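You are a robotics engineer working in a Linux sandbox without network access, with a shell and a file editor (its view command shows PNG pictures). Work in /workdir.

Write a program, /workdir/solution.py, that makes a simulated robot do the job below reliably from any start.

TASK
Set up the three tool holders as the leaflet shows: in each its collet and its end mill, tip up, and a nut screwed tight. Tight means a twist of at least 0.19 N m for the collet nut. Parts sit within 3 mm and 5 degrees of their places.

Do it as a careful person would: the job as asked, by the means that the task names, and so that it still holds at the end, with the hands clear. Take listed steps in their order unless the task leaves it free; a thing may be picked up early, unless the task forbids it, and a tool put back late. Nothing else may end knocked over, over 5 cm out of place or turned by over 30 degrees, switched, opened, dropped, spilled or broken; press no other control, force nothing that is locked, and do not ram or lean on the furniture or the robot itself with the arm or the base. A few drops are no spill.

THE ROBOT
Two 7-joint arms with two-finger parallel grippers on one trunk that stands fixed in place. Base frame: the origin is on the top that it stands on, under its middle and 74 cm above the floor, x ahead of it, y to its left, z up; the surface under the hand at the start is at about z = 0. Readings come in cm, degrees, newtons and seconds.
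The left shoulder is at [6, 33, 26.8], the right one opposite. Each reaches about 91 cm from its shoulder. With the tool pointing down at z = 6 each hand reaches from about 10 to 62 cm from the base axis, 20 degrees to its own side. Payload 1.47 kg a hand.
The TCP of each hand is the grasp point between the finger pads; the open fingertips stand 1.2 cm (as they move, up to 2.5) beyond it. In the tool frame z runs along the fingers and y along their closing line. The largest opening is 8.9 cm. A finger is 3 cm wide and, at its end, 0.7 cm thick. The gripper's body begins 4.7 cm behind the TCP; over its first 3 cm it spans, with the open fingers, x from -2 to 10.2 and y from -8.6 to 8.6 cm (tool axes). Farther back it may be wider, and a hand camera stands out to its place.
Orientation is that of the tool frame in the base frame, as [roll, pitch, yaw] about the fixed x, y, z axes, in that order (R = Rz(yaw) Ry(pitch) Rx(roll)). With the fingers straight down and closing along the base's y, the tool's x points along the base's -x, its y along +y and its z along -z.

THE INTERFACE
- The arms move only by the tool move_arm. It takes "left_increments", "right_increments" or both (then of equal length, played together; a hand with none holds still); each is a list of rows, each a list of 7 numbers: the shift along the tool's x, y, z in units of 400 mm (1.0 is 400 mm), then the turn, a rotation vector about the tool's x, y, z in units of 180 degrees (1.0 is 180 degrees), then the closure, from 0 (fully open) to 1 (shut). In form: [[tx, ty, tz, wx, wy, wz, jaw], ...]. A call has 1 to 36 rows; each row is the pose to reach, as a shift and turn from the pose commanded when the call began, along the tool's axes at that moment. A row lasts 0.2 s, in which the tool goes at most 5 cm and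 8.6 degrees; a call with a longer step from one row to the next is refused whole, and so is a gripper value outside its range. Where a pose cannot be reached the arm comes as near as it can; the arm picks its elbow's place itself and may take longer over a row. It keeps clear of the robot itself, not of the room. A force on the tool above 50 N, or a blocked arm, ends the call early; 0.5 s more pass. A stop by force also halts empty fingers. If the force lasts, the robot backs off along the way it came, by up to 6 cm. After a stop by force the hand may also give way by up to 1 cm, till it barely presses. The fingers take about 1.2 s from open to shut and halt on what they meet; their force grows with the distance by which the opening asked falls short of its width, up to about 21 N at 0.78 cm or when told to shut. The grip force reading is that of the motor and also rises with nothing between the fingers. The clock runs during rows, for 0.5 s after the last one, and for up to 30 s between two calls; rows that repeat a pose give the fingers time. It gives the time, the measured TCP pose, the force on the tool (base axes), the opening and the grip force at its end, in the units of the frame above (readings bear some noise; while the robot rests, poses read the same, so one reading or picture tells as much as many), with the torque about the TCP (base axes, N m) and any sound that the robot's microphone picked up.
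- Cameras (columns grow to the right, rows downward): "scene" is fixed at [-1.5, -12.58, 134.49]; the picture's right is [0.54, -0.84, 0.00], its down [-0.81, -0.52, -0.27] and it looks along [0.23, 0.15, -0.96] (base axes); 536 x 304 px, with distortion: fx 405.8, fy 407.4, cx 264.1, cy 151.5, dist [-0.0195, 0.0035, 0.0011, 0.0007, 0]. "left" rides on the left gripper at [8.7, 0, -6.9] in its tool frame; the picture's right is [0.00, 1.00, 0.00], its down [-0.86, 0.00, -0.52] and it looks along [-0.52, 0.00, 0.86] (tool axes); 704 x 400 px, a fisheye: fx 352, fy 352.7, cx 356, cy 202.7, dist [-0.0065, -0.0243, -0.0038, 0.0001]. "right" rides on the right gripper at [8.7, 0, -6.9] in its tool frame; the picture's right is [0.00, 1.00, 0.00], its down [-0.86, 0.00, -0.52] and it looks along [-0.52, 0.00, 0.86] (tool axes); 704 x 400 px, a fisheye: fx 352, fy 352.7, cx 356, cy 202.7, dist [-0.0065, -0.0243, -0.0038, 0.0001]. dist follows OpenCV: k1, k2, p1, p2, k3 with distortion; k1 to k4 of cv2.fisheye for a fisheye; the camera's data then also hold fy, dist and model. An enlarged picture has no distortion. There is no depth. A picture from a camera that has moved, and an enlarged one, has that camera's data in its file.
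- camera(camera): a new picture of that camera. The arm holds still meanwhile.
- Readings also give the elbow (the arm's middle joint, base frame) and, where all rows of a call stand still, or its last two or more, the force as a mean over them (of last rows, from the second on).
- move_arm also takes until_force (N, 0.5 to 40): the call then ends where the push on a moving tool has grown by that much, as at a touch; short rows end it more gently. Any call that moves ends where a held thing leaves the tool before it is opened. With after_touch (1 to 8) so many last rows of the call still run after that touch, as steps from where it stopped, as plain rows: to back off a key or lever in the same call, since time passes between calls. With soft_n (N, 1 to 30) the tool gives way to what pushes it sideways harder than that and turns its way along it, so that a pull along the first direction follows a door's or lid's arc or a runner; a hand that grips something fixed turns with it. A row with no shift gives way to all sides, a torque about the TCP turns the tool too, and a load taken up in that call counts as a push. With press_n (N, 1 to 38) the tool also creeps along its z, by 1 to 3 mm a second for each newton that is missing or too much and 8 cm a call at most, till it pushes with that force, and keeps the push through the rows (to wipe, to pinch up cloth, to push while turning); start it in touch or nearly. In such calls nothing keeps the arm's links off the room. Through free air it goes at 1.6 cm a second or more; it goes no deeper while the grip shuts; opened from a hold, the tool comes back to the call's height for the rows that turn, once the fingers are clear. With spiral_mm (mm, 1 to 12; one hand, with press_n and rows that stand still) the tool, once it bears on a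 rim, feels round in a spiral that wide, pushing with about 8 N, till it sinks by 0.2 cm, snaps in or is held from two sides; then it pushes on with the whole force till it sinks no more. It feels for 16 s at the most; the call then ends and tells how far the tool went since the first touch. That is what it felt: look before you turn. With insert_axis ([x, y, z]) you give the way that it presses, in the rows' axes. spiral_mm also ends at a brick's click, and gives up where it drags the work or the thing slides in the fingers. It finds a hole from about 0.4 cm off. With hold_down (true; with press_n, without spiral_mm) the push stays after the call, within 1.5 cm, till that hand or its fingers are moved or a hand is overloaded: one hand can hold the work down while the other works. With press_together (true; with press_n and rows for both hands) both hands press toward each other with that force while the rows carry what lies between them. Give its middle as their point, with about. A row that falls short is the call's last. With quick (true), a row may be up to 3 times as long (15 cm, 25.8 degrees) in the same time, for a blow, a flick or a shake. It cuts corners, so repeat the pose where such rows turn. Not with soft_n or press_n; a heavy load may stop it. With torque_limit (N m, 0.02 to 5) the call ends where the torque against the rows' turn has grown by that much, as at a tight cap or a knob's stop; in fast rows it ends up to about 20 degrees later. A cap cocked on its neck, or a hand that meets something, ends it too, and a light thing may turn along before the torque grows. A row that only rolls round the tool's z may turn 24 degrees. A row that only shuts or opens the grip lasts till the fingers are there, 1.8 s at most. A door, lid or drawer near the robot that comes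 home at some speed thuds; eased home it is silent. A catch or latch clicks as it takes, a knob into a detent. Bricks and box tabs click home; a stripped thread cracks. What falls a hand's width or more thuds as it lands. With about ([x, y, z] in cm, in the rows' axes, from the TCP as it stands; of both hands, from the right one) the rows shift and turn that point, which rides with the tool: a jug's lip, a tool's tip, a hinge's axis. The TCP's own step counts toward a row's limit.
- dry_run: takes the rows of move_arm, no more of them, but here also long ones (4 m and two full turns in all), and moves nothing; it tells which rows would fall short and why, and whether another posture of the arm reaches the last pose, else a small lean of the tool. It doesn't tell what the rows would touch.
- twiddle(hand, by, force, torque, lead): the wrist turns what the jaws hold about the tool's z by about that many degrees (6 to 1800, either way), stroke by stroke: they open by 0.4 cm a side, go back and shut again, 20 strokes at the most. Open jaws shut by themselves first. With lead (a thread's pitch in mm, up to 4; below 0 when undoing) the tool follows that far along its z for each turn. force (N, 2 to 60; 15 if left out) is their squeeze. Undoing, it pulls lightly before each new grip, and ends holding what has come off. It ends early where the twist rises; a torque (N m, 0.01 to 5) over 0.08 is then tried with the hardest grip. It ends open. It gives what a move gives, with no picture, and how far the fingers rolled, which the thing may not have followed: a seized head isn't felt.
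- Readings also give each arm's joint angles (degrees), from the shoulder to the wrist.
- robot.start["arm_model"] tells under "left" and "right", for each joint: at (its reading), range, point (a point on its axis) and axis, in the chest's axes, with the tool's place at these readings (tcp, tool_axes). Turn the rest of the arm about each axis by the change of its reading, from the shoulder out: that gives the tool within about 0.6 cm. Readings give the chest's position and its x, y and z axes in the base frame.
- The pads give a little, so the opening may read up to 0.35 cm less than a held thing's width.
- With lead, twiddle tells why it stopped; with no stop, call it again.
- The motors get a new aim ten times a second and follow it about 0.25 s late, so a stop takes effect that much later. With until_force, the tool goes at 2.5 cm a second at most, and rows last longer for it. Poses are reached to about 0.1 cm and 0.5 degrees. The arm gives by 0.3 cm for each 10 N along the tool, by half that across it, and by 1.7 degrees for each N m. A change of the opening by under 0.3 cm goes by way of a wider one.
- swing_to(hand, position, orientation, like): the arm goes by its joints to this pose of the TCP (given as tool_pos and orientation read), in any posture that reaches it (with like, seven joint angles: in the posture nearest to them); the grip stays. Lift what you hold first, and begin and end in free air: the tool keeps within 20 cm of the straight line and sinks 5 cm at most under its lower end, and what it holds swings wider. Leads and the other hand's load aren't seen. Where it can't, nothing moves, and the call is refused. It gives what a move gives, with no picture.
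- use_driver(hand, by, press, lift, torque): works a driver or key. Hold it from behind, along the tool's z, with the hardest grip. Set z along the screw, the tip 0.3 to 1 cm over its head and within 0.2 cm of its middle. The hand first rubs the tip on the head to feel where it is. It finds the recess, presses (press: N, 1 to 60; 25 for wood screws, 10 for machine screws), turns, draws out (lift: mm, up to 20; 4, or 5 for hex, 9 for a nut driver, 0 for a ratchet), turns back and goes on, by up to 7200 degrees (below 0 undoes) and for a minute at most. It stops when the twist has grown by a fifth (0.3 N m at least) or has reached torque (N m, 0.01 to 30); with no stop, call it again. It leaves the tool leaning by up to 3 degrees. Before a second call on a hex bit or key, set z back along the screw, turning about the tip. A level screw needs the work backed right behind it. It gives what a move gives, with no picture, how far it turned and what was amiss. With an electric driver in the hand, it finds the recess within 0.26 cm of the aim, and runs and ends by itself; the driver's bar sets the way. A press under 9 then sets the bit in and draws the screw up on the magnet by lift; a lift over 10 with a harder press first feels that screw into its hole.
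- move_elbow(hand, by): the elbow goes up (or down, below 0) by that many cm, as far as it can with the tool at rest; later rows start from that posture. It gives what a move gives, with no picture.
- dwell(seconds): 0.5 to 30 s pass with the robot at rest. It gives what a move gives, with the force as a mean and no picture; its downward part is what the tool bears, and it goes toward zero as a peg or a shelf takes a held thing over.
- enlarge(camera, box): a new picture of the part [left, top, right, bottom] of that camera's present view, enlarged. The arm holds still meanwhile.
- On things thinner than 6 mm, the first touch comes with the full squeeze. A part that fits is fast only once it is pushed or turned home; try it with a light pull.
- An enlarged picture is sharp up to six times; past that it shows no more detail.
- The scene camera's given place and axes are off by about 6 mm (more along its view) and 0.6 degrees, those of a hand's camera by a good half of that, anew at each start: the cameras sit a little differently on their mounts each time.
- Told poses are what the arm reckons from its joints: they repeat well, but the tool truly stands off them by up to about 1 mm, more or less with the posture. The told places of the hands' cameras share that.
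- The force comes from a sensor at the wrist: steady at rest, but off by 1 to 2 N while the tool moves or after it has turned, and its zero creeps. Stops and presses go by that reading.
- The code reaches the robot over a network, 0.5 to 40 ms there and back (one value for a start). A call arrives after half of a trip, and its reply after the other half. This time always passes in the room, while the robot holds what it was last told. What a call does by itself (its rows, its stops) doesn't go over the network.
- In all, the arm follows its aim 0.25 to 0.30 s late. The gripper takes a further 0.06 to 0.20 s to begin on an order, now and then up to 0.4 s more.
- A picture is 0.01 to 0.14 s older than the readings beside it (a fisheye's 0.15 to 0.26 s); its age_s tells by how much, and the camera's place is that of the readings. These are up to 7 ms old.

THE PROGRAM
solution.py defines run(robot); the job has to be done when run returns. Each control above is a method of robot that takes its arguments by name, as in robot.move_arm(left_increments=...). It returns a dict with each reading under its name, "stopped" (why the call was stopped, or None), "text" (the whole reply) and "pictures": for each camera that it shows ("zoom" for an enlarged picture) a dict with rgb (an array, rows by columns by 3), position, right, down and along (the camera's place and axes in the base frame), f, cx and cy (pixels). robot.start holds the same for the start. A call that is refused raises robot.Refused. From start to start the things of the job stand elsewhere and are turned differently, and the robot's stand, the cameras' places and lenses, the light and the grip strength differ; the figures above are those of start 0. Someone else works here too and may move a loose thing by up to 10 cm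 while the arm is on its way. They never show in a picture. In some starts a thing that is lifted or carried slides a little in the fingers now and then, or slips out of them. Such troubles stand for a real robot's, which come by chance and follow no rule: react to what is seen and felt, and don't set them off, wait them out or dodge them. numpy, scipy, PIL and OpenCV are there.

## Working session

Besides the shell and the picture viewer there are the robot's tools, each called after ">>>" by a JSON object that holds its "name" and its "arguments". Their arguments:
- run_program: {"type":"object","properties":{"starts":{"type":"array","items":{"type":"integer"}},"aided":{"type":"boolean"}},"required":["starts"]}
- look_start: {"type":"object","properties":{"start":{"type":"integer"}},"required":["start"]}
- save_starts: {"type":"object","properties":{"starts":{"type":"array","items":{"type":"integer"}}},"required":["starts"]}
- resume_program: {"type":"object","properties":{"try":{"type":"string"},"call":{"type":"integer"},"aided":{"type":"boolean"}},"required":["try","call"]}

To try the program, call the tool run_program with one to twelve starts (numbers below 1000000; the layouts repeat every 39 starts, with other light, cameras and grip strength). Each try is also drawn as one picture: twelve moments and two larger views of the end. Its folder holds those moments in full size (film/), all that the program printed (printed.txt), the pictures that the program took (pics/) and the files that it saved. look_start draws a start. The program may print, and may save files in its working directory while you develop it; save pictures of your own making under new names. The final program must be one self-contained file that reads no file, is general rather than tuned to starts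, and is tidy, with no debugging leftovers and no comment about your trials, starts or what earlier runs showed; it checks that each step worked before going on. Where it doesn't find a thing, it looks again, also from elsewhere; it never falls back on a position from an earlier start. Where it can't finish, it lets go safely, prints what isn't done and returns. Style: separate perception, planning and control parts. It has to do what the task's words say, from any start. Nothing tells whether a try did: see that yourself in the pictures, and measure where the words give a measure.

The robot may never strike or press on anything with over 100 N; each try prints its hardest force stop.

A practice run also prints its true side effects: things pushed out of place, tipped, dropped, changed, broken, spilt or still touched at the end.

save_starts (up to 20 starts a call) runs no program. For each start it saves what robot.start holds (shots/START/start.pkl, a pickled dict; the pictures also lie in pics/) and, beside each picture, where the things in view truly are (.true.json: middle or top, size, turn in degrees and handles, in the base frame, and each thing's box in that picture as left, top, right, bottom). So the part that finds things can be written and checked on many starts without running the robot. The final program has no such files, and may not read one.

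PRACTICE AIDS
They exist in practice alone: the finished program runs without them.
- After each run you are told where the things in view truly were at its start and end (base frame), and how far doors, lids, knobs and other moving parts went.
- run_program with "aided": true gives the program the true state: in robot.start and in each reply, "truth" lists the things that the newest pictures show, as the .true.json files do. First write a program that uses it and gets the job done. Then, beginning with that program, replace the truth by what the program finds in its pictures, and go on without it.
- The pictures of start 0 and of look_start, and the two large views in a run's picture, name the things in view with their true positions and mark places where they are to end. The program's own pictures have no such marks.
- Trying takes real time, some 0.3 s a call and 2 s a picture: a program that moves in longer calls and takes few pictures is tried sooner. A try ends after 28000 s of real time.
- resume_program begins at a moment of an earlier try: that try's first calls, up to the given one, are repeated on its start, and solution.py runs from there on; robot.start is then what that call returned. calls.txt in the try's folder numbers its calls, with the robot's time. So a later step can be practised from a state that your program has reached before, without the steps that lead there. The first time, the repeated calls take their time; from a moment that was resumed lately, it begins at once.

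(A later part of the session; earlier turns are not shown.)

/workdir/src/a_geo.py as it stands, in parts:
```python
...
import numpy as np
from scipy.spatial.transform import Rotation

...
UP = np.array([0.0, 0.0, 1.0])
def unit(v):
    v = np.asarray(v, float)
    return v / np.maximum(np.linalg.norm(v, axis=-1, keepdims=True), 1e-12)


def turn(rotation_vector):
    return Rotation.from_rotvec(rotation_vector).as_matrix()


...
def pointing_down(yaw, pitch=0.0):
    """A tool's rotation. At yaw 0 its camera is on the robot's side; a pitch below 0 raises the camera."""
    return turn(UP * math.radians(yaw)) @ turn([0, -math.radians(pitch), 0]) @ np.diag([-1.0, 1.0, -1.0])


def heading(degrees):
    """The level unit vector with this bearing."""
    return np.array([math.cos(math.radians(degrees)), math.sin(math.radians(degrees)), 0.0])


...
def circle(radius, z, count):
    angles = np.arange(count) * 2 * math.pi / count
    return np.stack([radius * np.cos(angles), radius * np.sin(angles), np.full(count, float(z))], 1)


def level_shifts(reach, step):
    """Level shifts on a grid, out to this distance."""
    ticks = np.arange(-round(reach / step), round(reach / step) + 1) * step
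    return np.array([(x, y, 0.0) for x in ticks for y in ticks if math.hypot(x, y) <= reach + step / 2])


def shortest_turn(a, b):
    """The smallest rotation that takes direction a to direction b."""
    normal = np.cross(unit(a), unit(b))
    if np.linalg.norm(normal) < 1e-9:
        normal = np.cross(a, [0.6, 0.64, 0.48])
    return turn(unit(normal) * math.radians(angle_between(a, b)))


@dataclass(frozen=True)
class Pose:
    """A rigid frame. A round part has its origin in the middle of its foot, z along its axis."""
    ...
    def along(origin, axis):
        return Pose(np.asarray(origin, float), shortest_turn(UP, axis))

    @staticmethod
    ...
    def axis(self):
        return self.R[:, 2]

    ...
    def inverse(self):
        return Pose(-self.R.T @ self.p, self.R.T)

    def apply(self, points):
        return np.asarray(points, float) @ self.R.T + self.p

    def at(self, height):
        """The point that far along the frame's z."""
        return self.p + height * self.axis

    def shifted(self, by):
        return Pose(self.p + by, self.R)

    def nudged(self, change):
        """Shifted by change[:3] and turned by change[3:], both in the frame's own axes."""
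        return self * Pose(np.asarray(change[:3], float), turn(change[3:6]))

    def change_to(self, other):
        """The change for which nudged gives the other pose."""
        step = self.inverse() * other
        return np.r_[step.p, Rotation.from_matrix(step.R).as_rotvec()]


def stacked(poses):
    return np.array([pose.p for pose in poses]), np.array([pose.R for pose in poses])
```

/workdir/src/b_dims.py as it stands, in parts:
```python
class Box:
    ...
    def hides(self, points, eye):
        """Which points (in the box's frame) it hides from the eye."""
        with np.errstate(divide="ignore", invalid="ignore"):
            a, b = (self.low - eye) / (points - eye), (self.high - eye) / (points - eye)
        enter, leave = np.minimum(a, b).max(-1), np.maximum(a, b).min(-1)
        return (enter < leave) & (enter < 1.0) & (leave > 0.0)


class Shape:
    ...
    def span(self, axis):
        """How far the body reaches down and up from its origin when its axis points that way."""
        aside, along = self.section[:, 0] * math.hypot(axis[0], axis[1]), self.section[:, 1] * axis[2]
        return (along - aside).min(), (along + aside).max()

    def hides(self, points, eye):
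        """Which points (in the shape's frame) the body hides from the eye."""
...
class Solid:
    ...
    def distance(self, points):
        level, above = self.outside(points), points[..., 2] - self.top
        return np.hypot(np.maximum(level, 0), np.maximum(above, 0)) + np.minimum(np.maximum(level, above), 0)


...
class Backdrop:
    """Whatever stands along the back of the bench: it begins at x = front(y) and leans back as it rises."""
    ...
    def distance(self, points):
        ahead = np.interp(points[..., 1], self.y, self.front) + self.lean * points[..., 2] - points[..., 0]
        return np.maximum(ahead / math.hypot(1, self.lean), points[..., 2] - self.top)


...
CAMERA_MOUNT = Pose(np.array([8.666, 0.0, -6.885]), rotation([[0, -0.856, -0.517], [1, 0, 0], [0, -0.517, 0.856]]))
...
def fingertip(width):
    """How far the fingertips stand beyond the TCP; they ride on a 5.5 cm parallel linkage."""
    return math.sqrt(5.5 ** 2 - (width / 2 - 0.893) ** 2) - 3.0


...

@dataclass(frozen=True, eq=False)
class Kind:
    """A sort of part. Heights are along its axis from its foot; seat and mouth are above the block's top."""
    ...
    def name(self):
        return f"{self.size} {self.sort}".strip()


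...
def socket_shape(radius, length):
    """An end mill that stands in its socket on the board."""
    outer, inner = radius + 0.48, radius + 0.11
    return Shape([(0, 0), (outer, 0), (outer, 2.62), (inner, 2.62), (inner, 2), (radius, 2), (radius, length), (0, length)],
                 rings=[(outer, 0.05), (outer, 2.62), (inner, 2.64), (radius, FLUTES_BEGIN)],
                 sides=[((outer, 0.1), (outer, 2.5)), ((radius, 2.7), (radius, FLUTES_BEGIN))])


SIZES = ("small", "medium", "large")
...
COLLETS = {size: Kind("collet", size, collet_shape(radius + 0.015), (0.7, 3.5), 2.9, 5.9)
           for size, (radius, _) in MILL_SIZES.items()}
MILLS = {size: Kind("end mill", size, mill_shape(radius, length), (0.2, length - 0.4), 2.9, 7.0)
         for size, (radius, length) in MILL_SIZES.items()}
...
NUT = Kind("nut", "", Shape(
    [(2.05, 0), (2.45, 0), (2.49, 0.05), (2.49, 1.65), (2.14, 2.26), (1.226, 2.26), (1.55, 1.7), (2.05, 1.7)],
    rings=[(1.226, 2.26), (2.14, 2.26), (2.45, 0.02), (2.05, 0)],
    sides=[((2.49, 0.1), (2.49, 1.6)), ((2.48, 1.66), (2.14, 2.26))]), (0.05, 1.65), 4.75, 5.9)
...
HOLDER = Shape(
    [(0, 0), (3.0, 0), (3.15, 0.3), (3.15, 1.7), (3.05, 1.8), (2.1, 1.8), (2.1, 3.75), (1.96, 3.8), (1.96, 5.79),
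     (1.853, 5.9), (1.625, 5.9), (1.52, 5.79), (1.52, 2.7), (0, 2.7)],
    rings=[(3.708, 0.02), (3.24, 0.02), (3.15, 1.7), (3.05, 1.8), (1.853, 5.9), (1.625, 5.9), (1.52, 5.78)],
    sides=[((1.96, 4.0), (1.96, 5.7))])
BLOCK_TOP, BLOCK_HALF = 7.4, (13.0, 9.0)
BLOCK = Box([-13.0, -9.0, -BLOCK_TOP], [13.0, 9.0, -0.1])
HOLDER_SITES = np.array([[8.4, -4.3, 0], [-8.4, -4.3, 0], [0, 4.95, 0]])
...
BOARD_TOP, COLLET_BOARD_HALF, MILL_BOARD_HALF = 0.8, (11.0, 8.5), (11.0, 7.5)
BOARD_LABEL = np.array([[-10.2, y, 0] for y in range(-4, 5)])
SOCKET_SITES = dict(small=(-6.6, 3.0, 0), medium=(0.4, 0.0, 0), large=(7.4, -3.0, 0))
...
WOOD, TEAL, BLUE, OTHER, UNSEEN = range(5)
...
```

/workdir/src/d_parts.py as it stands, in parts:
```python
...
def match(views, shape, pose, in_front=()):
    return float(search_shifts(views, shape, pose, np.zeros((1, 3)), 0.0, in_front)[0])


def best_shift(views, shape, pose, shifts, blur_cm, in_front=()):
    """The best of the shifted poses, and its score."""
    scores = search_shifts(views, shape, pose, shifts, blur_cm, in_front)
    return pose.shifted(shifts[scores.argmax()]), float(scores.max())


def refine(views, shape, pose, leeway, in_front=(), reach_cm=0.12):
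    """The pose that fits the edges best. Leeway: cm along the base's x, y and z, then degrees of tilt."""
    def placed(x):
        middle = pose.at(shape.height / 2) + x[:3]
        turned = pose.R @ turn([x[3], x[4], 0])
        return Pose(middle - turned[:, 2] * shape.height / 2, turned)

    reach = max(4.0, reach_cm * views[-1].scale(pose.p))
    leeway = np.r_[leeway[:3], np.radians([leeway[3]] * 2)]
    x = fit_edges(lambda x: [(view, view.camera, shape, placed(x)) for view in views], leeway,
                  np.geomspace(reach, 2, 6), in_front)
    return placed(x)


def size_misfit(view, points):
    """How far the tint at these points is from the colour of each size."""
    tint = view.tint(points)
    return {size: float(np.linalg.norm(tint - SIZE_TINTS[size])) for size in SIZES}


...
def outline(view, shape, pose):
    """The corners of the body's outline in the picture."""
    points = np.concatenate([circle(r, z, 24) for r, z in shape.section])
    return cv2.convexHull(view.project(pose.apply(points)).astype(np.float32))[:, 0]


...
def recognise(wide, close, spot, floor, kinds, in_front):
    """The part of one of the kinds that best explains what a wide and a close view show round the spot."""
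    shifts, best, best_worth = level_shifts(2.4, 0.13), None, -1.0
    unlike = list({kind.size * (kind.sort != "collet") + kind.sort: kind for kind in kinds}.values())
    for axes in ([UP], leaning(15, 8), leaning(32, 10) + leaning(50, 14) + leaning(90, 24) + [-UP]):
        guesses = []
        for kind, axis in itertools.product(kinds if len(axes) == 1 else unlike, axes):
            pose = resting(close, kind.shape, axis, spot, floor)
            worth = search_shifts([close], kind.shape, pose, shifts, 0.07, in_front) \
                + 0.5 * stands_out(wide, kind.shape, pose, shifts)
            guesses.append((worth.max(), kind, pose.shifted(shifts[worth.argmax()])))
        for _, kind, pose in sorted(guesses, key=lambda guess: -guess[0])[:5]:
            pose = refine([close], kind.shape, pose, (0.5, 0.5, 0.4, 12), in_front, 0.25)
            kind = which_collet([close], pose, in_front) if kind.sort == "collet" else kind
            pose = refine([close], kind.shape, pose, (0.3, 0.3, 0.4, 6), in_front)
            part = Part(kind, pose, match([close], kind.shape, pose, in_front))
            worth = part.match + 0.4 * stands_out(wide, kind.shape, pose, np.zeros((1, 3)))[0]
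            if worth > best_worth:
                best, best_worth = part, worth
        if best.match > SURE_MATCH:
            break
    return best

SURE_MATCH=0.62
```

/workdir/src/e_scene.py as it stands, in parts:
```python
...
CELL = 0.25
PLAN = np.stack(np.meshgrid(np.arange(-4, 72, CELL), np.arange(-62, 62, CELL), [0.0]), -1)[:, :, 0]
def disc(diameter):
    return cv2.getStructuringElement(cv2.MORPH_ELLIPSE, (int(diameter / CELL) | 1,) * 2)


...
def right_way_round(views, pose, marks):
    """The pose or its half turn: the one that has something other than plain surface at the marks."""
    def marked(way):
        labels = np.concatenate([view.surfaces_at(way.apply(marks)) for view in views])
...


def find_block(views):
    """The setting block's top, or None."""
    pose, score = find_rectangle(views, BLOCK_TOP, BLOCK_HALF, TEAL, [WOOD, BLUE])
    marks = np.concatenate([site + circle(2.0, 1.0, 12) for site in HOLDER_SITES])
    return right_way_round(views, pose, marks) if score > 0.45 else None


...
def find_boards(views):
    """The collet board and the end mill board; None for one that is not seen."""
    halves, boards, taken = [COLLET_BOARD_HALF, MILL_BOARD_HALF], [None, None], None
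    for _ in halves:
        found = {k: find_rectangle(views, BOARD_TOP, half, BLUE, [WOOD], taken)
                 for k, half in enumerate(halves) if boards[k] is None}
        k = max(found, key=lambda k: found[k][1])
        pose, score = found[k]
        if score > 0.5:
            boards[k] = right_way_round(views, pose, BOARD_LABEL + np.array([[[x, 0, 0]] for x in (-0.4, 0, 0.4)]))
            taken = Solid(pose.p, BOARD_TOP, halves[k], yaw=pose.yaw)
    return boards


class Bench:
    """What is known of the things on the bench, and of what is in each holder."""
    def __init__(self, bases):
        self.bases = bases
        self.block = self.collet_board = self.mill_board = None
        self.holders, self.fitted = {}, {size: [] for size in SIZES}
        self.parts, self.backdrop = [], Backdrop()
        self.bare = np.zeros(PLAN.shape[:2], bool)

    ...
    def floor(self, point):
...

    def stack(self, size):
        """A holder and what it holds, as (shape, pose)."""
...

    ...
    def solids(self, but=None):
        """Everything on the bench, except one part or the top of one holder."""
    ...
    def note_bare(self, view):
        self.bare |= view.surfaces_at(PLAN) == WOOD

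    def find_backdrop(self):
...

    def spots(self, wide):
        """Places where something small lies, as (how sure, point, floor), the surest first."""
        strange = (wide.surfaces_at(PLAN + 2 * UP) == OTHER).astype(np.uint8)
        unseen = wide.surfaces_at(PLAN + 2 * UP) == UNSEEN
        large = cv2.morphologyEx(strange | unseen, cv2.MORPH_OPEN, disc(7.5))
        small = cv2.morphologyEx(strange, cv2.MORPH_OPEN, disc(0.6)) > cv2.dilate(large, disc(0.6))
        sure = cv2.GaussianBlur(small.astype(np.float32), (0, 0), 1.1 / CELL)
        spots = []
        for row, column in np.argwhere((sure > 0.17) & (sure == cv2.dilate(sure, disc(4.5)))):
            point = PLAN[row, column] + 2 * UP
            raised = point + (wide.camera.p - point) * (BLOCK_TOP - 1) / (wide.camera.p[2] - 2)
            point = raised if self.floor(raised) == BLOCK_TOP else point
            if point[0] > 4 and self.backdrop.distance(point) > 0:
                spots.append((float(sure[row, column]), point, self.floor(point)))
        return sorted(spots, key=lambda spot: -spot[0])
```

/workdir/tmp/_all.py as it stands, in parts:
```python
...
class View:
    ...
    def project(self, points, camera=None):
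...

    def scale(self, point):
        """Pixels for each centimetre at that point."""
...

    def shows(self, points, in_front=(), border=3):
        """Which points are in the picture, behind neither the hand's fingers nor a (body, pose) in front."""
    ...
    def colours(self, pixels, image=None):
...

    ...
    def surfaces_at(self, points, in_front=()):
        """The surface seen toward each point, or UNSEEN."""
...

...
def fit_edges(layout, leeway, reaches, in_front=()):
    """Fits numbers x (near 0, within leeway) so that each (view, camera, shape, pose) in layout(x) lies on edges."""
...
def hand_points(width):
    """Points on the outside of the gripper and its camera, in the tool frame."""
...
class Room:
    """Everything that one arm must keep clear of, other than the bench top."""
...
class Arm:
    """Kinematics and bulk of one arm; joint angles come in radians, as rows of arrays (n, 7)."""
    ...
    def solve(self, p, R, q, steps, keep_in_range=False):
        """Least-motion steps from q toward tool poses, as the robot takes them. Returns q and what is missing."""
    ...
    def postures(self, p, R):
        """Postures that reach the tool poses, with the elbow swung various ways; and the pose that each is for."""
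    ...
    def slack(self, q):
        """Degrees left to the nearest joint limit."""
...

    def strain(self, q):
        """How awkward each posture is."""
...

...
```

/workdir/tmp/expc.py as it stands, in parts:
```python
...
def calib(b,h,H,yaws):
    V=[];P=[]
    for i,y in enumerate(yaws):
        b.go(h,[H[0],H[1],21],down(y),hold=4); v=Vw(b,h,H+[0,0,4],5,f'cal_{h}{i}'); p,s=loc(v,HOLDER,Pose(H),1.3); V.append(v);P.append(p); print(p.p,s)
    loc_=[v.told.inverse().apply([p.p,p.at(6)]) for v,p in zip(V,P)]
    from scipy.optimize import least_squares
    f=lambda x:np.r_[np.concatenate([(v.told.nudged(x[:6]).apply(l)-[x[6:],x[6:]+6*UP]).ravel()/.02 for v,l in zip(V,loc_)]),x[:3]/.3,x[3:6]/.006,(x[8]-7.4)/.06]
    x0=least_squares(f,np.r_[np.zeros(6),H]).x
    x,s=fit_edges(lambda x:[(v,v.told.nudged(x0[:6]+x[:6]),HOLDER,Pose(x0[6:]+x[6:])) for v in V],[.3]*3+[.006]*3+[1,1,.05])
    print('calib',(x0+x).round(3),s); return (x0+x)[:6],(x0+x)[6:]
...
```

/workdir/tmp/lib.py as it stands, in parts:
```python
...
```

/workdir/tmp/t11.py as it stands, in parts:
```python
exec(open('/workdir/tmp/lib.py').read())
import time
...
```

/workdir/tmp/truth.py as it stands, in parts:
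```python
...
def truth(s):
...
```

```bash
cd /workdir; python3 - <<'E'
s=open('/workdir/src/e_scene.py').read()
s=s.replace('''        self.bare |= view.surfaces_at(PLAN) == WOOD
''','''        wood = (view.surfaces_at(PLAN) == WOOD).astype(np.uint8)
        self.bare |= cv2.morphologyEx(wood, cv2.MORPH_OPEN, disc(1.3)) > 0
''')
s=s.replace("if score > 0.45 else None","if score > 0.3 else None")
i=s.index('    def spots(self, wide):')
s=s[:i]+'''    def explained(self, wide):
        """The pixels that show holders, known parts or the boards' labels."""
        bodies = [(part.shape, part.pose) for part in self.parts] + [body for size in self.holders for body in self.stack(size)]
        hulls = [outline(wide, shape, pose) for shape, pose in bodies]
        hulls += [wide.project(holder.apply(circle(3.8, 0, 24))) for holder in self.holders.values()]
        hulls += [wide.project(board.apply(BOARD_LABEL)) for board in (self.collet_board, self.mill_board) if board]
        mask = np.zeros(wide.rgb.shape[:2], np.uint8)
        for hull in hulls:
            cv2.fillConvexPoly(mask, np.round(hull).astype(np.int32), 1)
        return cv2.dilate(mask, np.ones((7, 7), np.uint8))

    def spots(self, wide):
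        """Places where something small and unexplained lies, as (how sure, point, floor), the surest first."""
        level = PLAN + 2 * UP
        labels, known = wide.surfaces_at(level), wide.colours(wide.project(level), self.explained(wide))
        large = cv2.morphologyEx(((labels >= OTHER) & (known == 0)).astype(np.uint8), cv2.MORPH_OPEN, disc(7.5))
        strange = (labels == OTHER) & (known == 0) & (cv2.dilate(large, disc(0.6)) == 0)
        strange = cv2.morphologyEx(strange.astype(np.uint8), cv2.MORPH_OPEN, disc(0.6))
        sure = cv2.GaussianBlur(strange.astype(np.float32), (0, 0), 1.1 / CELL)
        spots = []
        for row, column in np.argwhere((sure > 0.15) & (sure == cv2.dilate(sure, disc(4.5)))):
            point = level[row, column]
            raised = point + (wide.camera.p - point) * (BLOCK_TOP - 1) / (wide.camera.p[2] - 2)
            point = raised if self.floor(raised) == BLOCK_TOP else point
            if point[0] > 4 and self.backdrop.distance(point) > 1.3:
                spots.append((float(sure[row, column]), point, self.floor(point)))
        return sorted(spots, key=lambda spot: -spot[0])
'''
s=s.replace("BOARD_LABEL + np.array([[[x, 0, 0]] for x in (-0.4, 0, 0.4)]))","np.mgrid[-10.6:-9.7:0.4, -4:5, 0:1].T)")
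s=s.replace("""            boards[k] = right_way_round(views, pose, np.mgrid[-10.6:-9.7:0.4, -4:5, 0:1].T)""","""            boards[k] = right_way_round(views, pose, np.linspace(BOARD_LABEL, BOARD_LABEL[::-1], 9)[1:-1])""")
open('/workdir/src/e_scene.py','w').write(s)
s=open('/workdir/src/b_dims.py').read()
s=s.replace("BOARD_LABEL = np.array([[-10.2, y, 0] for y in range(-4, 5)])","BOARD_LABEL = np.array([[-10.7, -5.1, 0], [-9.7, -5.1, 0], [-9.7, 5.1, 0], [-10.7, 5.1, 0]])")
open('/workdir/src/b_dims.py','w').write(s)
s=open('/workdir/src/d_parts.py').read()
s=s.replace("\nSURE_MATCH=0.62\n","")
s=s.replace('''@dataclass(frozen=True, eq=False)
class Part:''','''SURE_MATCH, FAIR_MATCH = 0.62, 0.42


@dataclass(frozen=True, eq=False)
class Part:''')
i=s.index('def refine('); j=s.index('def size_misfit')
s=s[:i]+'''def refine(views, shape, pose, leeway, in_front=(), reach_cm=0.12, axes=np.eye(3)):
    """The pose that fits the edges best. Leeway: cm along the three axes, then degrees about the body's x and y."""
    def placed(x):
        turned = pose.R @ turn([x[3], x[4], 0])
        return Pose(pose.at(shape.height / 2) + axes @ x[:3] - turned[:, 2] * shape.height / 2, turned)

    reaches = np.geomspace(max(4.0, reach_cm * views[-1].scale(pose.p)), 2, 6)
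    return placed(fit_edges(lambda x: [(view, view.camera, shape, placed(x)) for view in views],
                            np.r_[leeway[:3], np.radians(leeway[3:])], reaches, in_front))


def locate(views, shape, guess, reach, tilt_leeway, in_front):
    """Finds a body within reach of where it is expected. Returns its pose and its match."""
    step = max(0.06, reach / 14)
    shifts = np.concatenate([level_shifts(reach, step) + k * UP * min(reach / 3, 0.3) for k in (-1, 0, 1)])
    pose, _ = best_shift(views, shape, guess, shifts, step / 2, in_front)
    pose = refine(views, shape, pose, (0.3, 0.3, 0.3, tilt_leeway, tilt_leeway), in_front, 1.5 * step)
    return pose, match(views, shape, pose, in_front)


def locate_held(view, kind, expected):
    """Finds a part between the fingers, where it may have slid or turned. Returns it in the tool frame, and its match."""
    tool, best, best_match = view.tool, expected, -1.0
    for reach, tilts in ((0.2, [0]), (2.0, range(-24, 25, 4))):
        shifts = level_shifts(reach, 0.07)[:, [0, 2, 1]] @ tool.R.T
        pivot = Pose(np.array([0, 0, fingertip(2 * kind.shape.radius) - 1.0]))
        guesses = [best_shift([view], kind.shape, tool * pivot.nudged([0, 0, 0, 0, math.radians(tilt), 0]) * pivot.inverse() * expected,
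                              shifts, 0.04) for tilt in tilts]
        for pose, _ in sorted(guesses, key=lambda guess: -guess[1])[:3]:
            pose = refine([view], kind.shape, pose, (0.15, 0.05, 0.15, 0.5, 2.0), reach_cm=0.08, axes=tool.R)
            if match([view], kind.shape, pose) > best_match + 0.03:
                best, best_match = tool.inverse() * pose, match([view], kind.shape, pose)
        if best_match > SURE_MATCH:
            break
    return best, best_match


def holder_size(view, holder, in_front):
    """How badly the ring round a holder fits the colour of each size."""
    ring = holder.apply(circle(3.48, 0.02, 120))
    return size_misfit(view, ring[view.shows(ring, [(HOLDER, holder), *in_front])])


def calibrate(views, rough):
    """The error of a camera's mounting and the true pose of a holder, from views of it with the hand turned."""
    seen = np.array([view.camera.inverse().apply([pose.p, pose.at(6)]) for view, pose in zip(views, rough)])
    leeway = np.array([0.3] * 3 + [0.006] * 3 + [5.0, 5.0, 0.05])
    start = np.r_[np.zeros(6), rough[0].p[:2], BLOCK_TOP]

    def misfit(x):
        placed = np.array([view.told.nudged(x[:6]).apply(points) for view, points in zip(views, seen)])
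        return np.r_[(placed - [x[6:], x[6:] + 6 * UP]).ravel() / 0.02, (x - start) / leeway]

    start = least_squares(misfit, start).x
    x = start + fit_edges(lambda x: [(view, view.told.nudged((start + x)[:6]), HOLDER, Pose((start + x)[6:])) for view in views],
                          leeway, (8, 5, 3, 2, 2))
    return x[:6], Pose(x[6:])


'''+s[j:]
s=s.replace("(0.5, 0.5, 0.4, 12)","(0.5, 0.5, 0.4, 12, 12)").replace("(0.3, 0.3, 0.4, 6)","(0.3, 0.3, 0.4, 6, 6)")
open('/workdir/src/d_parts.py','w').write(s)
s=open('/workdir/src/a_geo.py').read()
s=s.replace("from scipy.spatial","from scipy.optimize import least_squares\nfrom scipy.spatial")
s=s.replace('''        return Pose(np.asarray(origin, float), shortest_turn(UP, axis))
''','''        """The frame with this z whose y is level."""
        aside = unit(np.cross(UP, axis)) if math.hypot(axis[0], axis[1]) > 1e-6 else np.array([0.0, 1.0, 0.0])
        return Pose(np.asarray(origin, float), np.stack([np.cross(aside, unit(axis)), aside, unit(axis)], 1))
''')
i=s.index('def shortest_turn'); j=s.index('@dataclass(frozen=True)\nclass Pose')
s=s[:i]+s[j:]
open('/workdir/src/a_geo.py','w').write(s)
E
cat > src/g_plan.py <<'E'


# ======================================================================================
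# Planning: how to hold a part, and how to come at a place with it
# ======================================================================================

TILTS = (0, 10, -10, 20, -20, 30, -30, 45, -45, 60, -60, 75, -75, -90)
FREE_LENGTHS = {"collet": (2.2, 1.7), "end mill": (4.7, 3.4), "nut": (0.75, 0.4)}


@dataclass(frozen=True)
class Grip:
    """A way to hold a part: its pose in the tool frame, and the opening for coming and going."""
    held: Pose
    opening: float
    cost: float


@dataclass(frozen=True)
class Visit:
    """The tool's pose at a place of work, and the posture from which it comes straight down to it."""
    work: Pose
    q: np.ndarray
    cost: float


def free_length(kind, held):
    """How far a held part's foot stands out beyond the fingers."""
    tip = fingertip(2 * kind.shape.radius)
    return held.inverse().apply([[x, 0, z] for x in (-1.6, 1.6) for z in (tip, tip - 4)])[:, 2].min()


def grips(kind, tilts, free_lengths):
    """The sound ways to hold a part with the tool tilted about its closing line, the best first."""
    width, found = 2 * kind.shape.radius, []
    tip, barrel = fingertip(width), np.arange(*kind.barrel, 0.05)[:, None] * UP
    for tilt, (rank, free) in itertools.product(tilts, enumerate(free_lengths)):
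        R, lean = pointing_down(0, tilt), math.sin(math.radians(tilt))
        for aside in (0.0, 0.6, -0.6) if abs(tilt) < 25 else np.sign(tilt) * np.array([-0.8, -0.4, 0.0, 0.3, 0.7, 1.1]):
            held = Pose(np.array([aside, 0, free + 1.6 * abs(lean)]) - tip * R[:, 2], R).inverse()
            x, _, z = held.apply(barrel).T
            inside = np.minimum(1.5 - np.abs(x), np.minimum(tip - z, z - tip + 3.5))
            touch = 0.05 * (inside > 0.05).sum()
            if touch >= 0.75 and inside.max() > 0.3:
                cost = abs(tilt) / 20 + 0.7 * rank + max(0.0, 1.3 - touch) + max(0.0, 0.8 - inside.max()) \
                    + 0.5 * abs(aside) * (abs(tilt) < 25)
                found += [Grip(held, width + 1.6, cost), Grip(held, width + 0.8, cost + 0.8)]
    return sorted(found, key=lambda grip: grip.cost)


def load_points(kind, held):
    """Points on the outside of the hand and of the part that it holds."""
    shape = kind.shape
    part = np.concatenate([circle(shape.radius, z, 8) for z in np.linspace(0, shape.height, 4)])
    return np.concatenate([hand_points(2 * shape.radius), held.apply(part)])


def plan_visit(arm, room, kind, grip, place, rise, in_front=(), tried=(), roll=0):
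    """The best way to bring the hand down on a part that is, or is to be, at the place; or None.

    The tool rises from there by the two lengths in rise, the needed and the wanted one. It keeps away from the
    tool poses that were tried, and has room to roll by that many degrees each way.
    """
    frame = Pose.along(place.p, place.axis)
    tools = [frame * Pose.level(np.zeros(3), spin) * grip.held.inverse() for spin in range(0, 360, 15)]
    p, R = stacked(tools)
    bulk = np.concatenate([hand_points(grip.opening), hand_points(2 * kind.shape.radius)])
    room_left = room.clearance(p, R, bulk)
    usable = np.flatnonzero((room_left > 0.3) & (np.abs(R[:, 2, 1]) < 0.35) & (R[:, 2, 2] < 0.1))
    if not len(usable):
        return None
    cost = 0.5 / np.clip(room_left, 0.1, 2.5) + 2 * np.abs(R[:, 2, 1]) + (1 + R[:, 2, 2])
    for k in usable:
        eye, rim = (tools[k] * CAMERA_MOUNT).p + LOOK_HEIGHT * UP, place.apply(circle(kind.shape.radius, 1.5, 8))
        cost[k] += 2 * sum(body.hides(at.inverse().apply(rim), at.inverse().apply(eye)).mean() for body, at in in_front)
        cost[k] += 3 * sum(np.linalg.norm(tools[k].change_to(other)[3:]) < 0.5 for other in tried)
        if roll:
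            rolled = room_left[(k + np.arange(-roll // 15, roll // 15 + 1)) % len(tools)].min()
            cost[k] += 0.5 / np.clip(rolled, 0.05, 2.5)
    q, which = arm.postures(p[usable], R[usable])
    which = usable[which]
    cost, best = cost[which] + 2 * np.maximum(0, np.abs(q[:, 6]) - math.radians(170 - roll)) * (roll > 0), None
    worst = np.zeros(len(q))
    for height in np.linspace(0, rise[1], math.ceil(rise[1] / 2.5) + 1):
        if not len(q):
            break
        q, miss = arm.solve(p[which] + height * UP, R[which], q, 3)
        clearance = arm.clearance(q, room, bulk)
        sound = (miss < 0.05) & (arm.slack(q) > 2.5) & (clearance > 0.4)
        if height:
            sound &= room.clearance(p[which] + height * UP, R[which], bulk) > 0.3
        worst = np.maximum(worst, arm.strain(q) + 1 / np.clip(clearance, 0.1, 4))
        q, which, cost, worst = q[sound], which[sound], cost[sound], worst[sound]
        if len(q) and height >= rise[0]:
            total = cost + worst + 0.08 * (rise[1] - height)
            if best is None or total.min() < best.cost:
                best = Visit(tools[which[total.argmin()]], q[total.argmin()], float(total.min()))
    return best


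def plan_transfer(options, plan_pick, plan_put):
    """Of the grips, the one with which a part is best picked up and put down, with both visits; or None."""
    best, least = None, np.inf
    for grip in options:
        if grip.cost + 1.6 > least:
            break
        pick = plan_pick(grip)
        put = pick and grip.cost + pick.cost + 0.8 < least and plan_put(grip)
        if put and grip.cost + pick.cost + put.cost < least:
            best, least = (grip, pick, put), grip.cost + pick.cost + put.cost
    return best, least


def free_places(bench, room, shoulder, near):
    """Places on bare bench with room all round, where a hand can come straight down; the nearest first."""
    bare = cv2.erode(bench.bare.astype(np.uint8), disc(6)) > 0
    points = PLAN[::6, ::6][bare[::6, ::6]]
    reach = np.linalg.norm((points - shoulder)[:, :2], axis=1)
    points = points[(reach > 22) & (reach < 52) & (points[:, 0] > 10)]
    if len(points):
        space = np.minimum(room.distance(points[None])[0] - 1, room.distance(points[None] + 8 * UP)[0] - 4)
        cost = np.linalg.norm(points - near, axis=1) / 10 + 6 / np.clip(space, 0.1, 6)
        points = points[np.argsort(cost)][space[np.argsort(cost)] > 2.5]
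    places = []
    for point in points:
        if len(places) < 3 and all(np.linalg.norm(point - other) > 6 for other in places):
            places.append(point)
    return places


LOOK_HEIGHT = 6.0
E
cat > tmp/simbench.py <<'E'
def true_bench(s):
    T=truth(s); N={t['name']:t for t in T}
    B=Bench([np.array([6,33.,0]),np.array([6,-33.,0])]); b=N['setting block']
    B.block=Pose.level([*b['centre'][:2],7.4],b['yaw'])*Pose(np.array([0,.55,0]))
    B.holders={k:Pose(B.block.apply(p)) for k,p in zip(('large','small','medium'),HOLDER_SITES)}
    for n,a in(('collet board','collet_board'),('end mill board','mill_board')):
        if n in N: setattr(B,a,Pose.level([*N[n]['centre'][:2],.8],N[n]['yaw']+90))
    if 'leaflet' in N:
        l=N['leaflet']; a=heading(l['yaw']+90); c=np.array(l['centre'])-a*9.65; y=np.arange(-62,62.)
        f=c[0]-(y-c[1])*a[1]/a[0]; f=np.where(abs(y-c[1])<23,f,c[0]-1); B.backdrop=Backdrop(y,f)
    else: B.backdrop=Backdrop((-80,80),(52,52))
    for t in T:
        n=t['name']; k=NUT if n=='collet nut' else COLLETS.get(n[:-7]) if n.endswith('collet') else MILLS.get(n[:-9]) if n.endswith('end mill') else None
        if k:
            c=np.array(t['centre']); tl=math.radians(t['tilt']); d=heading(t['yaw']-90)
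            if 3<t['tilt']<60 and B.collet_board: 
                loc=B.collet_board.inverse().apply(c); e=np.abs(loc[:2])-COLLET_BOARD_HALF; i=e.argmax(); d=B.collet_board.R[:,i]*np.sign(loc[i])
            ax=d*math.sin(tl)+UP*math.cos(tl); p=Pose.along(c-ax*k.shape.height/2,ax)
            lo=p.p[2]+k.shape.span(ax)[0]
            if lo<.15: p=p.shifted(-lo*UP)
            B.parts.append(Part(k,p,1,k.sort=='end mill'))
    return B
E
cat > tmp/t12.py <<'E'
exec(open('/workdir/tmp/lib.py').read()); exec(open('/workdir/tmp/simbench.py').read())
import time
st=start(0); A={k:Arm(st,k) for k in('left','right')}
for s in map(int,sys.argv[1:]):
    B=true_bench(s); t0=time.time(); out=[]
    for part in sorted(B.parts,key=lambda p:['collet','end mill','nut'].index(p.kind.sort)):
        k=part.kind; size=k.size or [z for z in SIZES if NUT not in B.fitted[z]][0]
        arm=A['right' if k.sort=='end mill' else 'left']
        pr=Room(B.solids(part),B.backdrop,[]); B.parts.remove(part); qr=Room(B.solids(size),B.backdrop,[])
        top=max(p.p[2]+sh.height for z in SIZES for sh,p in B.stack(z))+2
        H=B.holders[size]
        def pick(g): return plan_visit(arm,pr,k,g,part.pose,(7,top-part.pose.p[2]),[(BLOCK,B.block)])
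        def put(g):
            z=max(k.seat,k.mouth-free_length(k,g.held)+.25); tp=max(p.p[2]+sh.height for sh,p in B.stack(size))
            return plan_visit(arm,qr,k,g,H.shifted(z*UP),(tp+1.5-7.4-z,top+.5-7.4-z))
        best,c=plan_transfer(grips(k,TILTS if k.sort=='end mill' else TILTS[:7],FREE_LENGTHS[k.sort]),pick,put); tag=''
        if best is None:
            tag='RELOC'; places=free_places(B,pr,arm.shoulder,part.middle)
            best,c=plan_transfer(grips(k,TILTS,(1.0,.5)),pick,lambda g:next(filter(None,(plan_visit(arm,pr,k,g,Pose(p),(7,top)) for p in places)),None)) if 0 else plan_transfer(grips(k,TILTS,(1.0,.5)),pick,lambda g:plan_visit(arm,pr,k,g,Pose(np.array([33.,52,0])),(7,top)))
        B.fitted[size].append(k)
        if best is None: out.append(f'{k.name} NONE {part.middle}')
        elif c>4.2 or tag: g,a,b=best; out.append(f"{k.name[:8]} r{np.linalg.norm((part.middle-arm.shoulder)[:2]):.0f} t{part.pose.tilt:.0f} {tag} gt{math.degrees(math.asin(-g.held.axis[0])):.0f} fr{free_length(k,g.held):.1f} c{g.cost:.1f}+{a.cost:.1f}+{b.cost:.1f}")
    print(s,'%.0fs'%(time.time()-t0),' | '.join(out),flush=True)
E
export OMP_NUM_THREADS=1 OPENBLAS_NUM_THREADS=1; python3 tmp/t12.py $(seq 0 2 38) > tmp/o1.txt & sleep 1; python3 tmp/t12.py $(seq 1 2 38) > tmp/o2.txt; wait; sort -n tmp/o1.txt tmp/o2.txt
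```

```text
0 5s nut r15 t0  gt30 fr0.4 c2.6+1.1+0.8
1 6s nut r18 t11  gt30 fr0.4 c2.9+2.8+0.8
2 6s nut r15 t10  gt30 fr0.4 c2.6+1.4+0.9
3 4s nut r14 t0  gt30 fr0.4 c2.6+1.1+0.8
4 5s nut r17 t10  gt30 fr0.4 c2.6+1.3+0.9
5 3s 
6 4s nut r15 t11  gt30 fr0.4 c2.6+1.6+0.8
7 5s nut r19 t0  gt30 fr0.4 c2.6+1.3+0.9
8 6s nut r14 t0  gt30 fr0.4 c2.6+1.1+1.0
9 4s large co r32 t90  gt30 fr1.7 c2.6+3.2+0.8
10 7s nut r18 t0  gt30 fr0.4 c2.6+1.1+0.8 | nut r14 t0  gt30 fr0.4 c2.6+1.1+0.8
11 3s 
12 5s medium collet NONE [49.2 23.6  1.5] | nut r14 t0  gt30 fr0.4 c2.6+1.1+0.8
13 9s medium c r46 t90 RELOC gt-60 fr1.0 c3.0+2.9+1.7 | nut r19 t14  gt30 fr0.4 c2.6+1.5+0.9
14 5s nut r17 t0  gt20 fr0.4 c2.4+1.2+0.8
15 5s nut r16 t11  gt30 fr0.4 c2.6+1.4+0.8
16 4s nut r12 t0  gt30 fr0.4 c2.6+1.2+0.8
17 3s 
18 8s small co r10 t0  gt30 fr2.2 c1.8+1.7+0.9 | nut r14 t11  gt30 fr0.4 c2.6+2.6+0.7
19 7s medium collet NONE [38.1  8.1  1.5] | nut r13 t0  gt30 fr0.4 c2.6+1.1+0.9
20 4s large co r30 t90  gt30 fr1.7 c2.6+2.7+0.8 | nut r13 t0  gt30 fr0.4 c2.6+1.1+0.8
21 5s nut r15 t0  gt30 fr0.4 c2.6+1.0+0.9
22 7s nut r13 t11  gt20 fr0.4 c2.4+1.9+0.7 | nut r10 t12 RELOC gt45 fr0.5 c3.4+1.5+1.0
23 6s nut r14 t10  gt30 fr0.4 c2.6+1.5+0.9
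24 5s nut r11 t0  gt30 fr0.4 c2.6+1.3+0.8
25 4s 
26 8s nut r13 t12  gt30 fr0.4 c2.6+1.8+0.8
27 7s small co r10 t0  gt30 fr2.2 c1.8+1.6+0.8
28 6s nut r18 t11  gt30 fr0.4 c2.6+1.2+0.8
29 5s 
30 10s nut r13 t0  gt30 fr0.4 c2.6+1.2+0.9
31 5s 
32 6s nut r20 t0  gt10 fr0.4 c1.6+2.3+0.7
33 5s nut r12 t12  gt30 fr0.4 c2.9+2.8+0.8
34 8s medium c r22 t90  gt30 fr1.7 c2.6+2.9+0.9 | large co r28 t90 RELOC gt45 fr1.0 c2.4+2.2+1.0
35 9s nut r17 t0  gt20 fr0.4 c2.4+1.1+0.7
36 6s nut r19 t0  gt10 fr0.4 c1.6+2.0+0.6
37 6s nut r18 t16  gt30 fr0.4 c2.6+1.9+0.8
38 7s small co r22 t90  gt30 fr1.7 c2.6+4.0+0.8 | medium c r38 t46 RELOC gt45 fr1.0 c2.4+1.6+1.0 | nut r12 t0  gt30 fr0.4 c2.6+1.2+0.9
```

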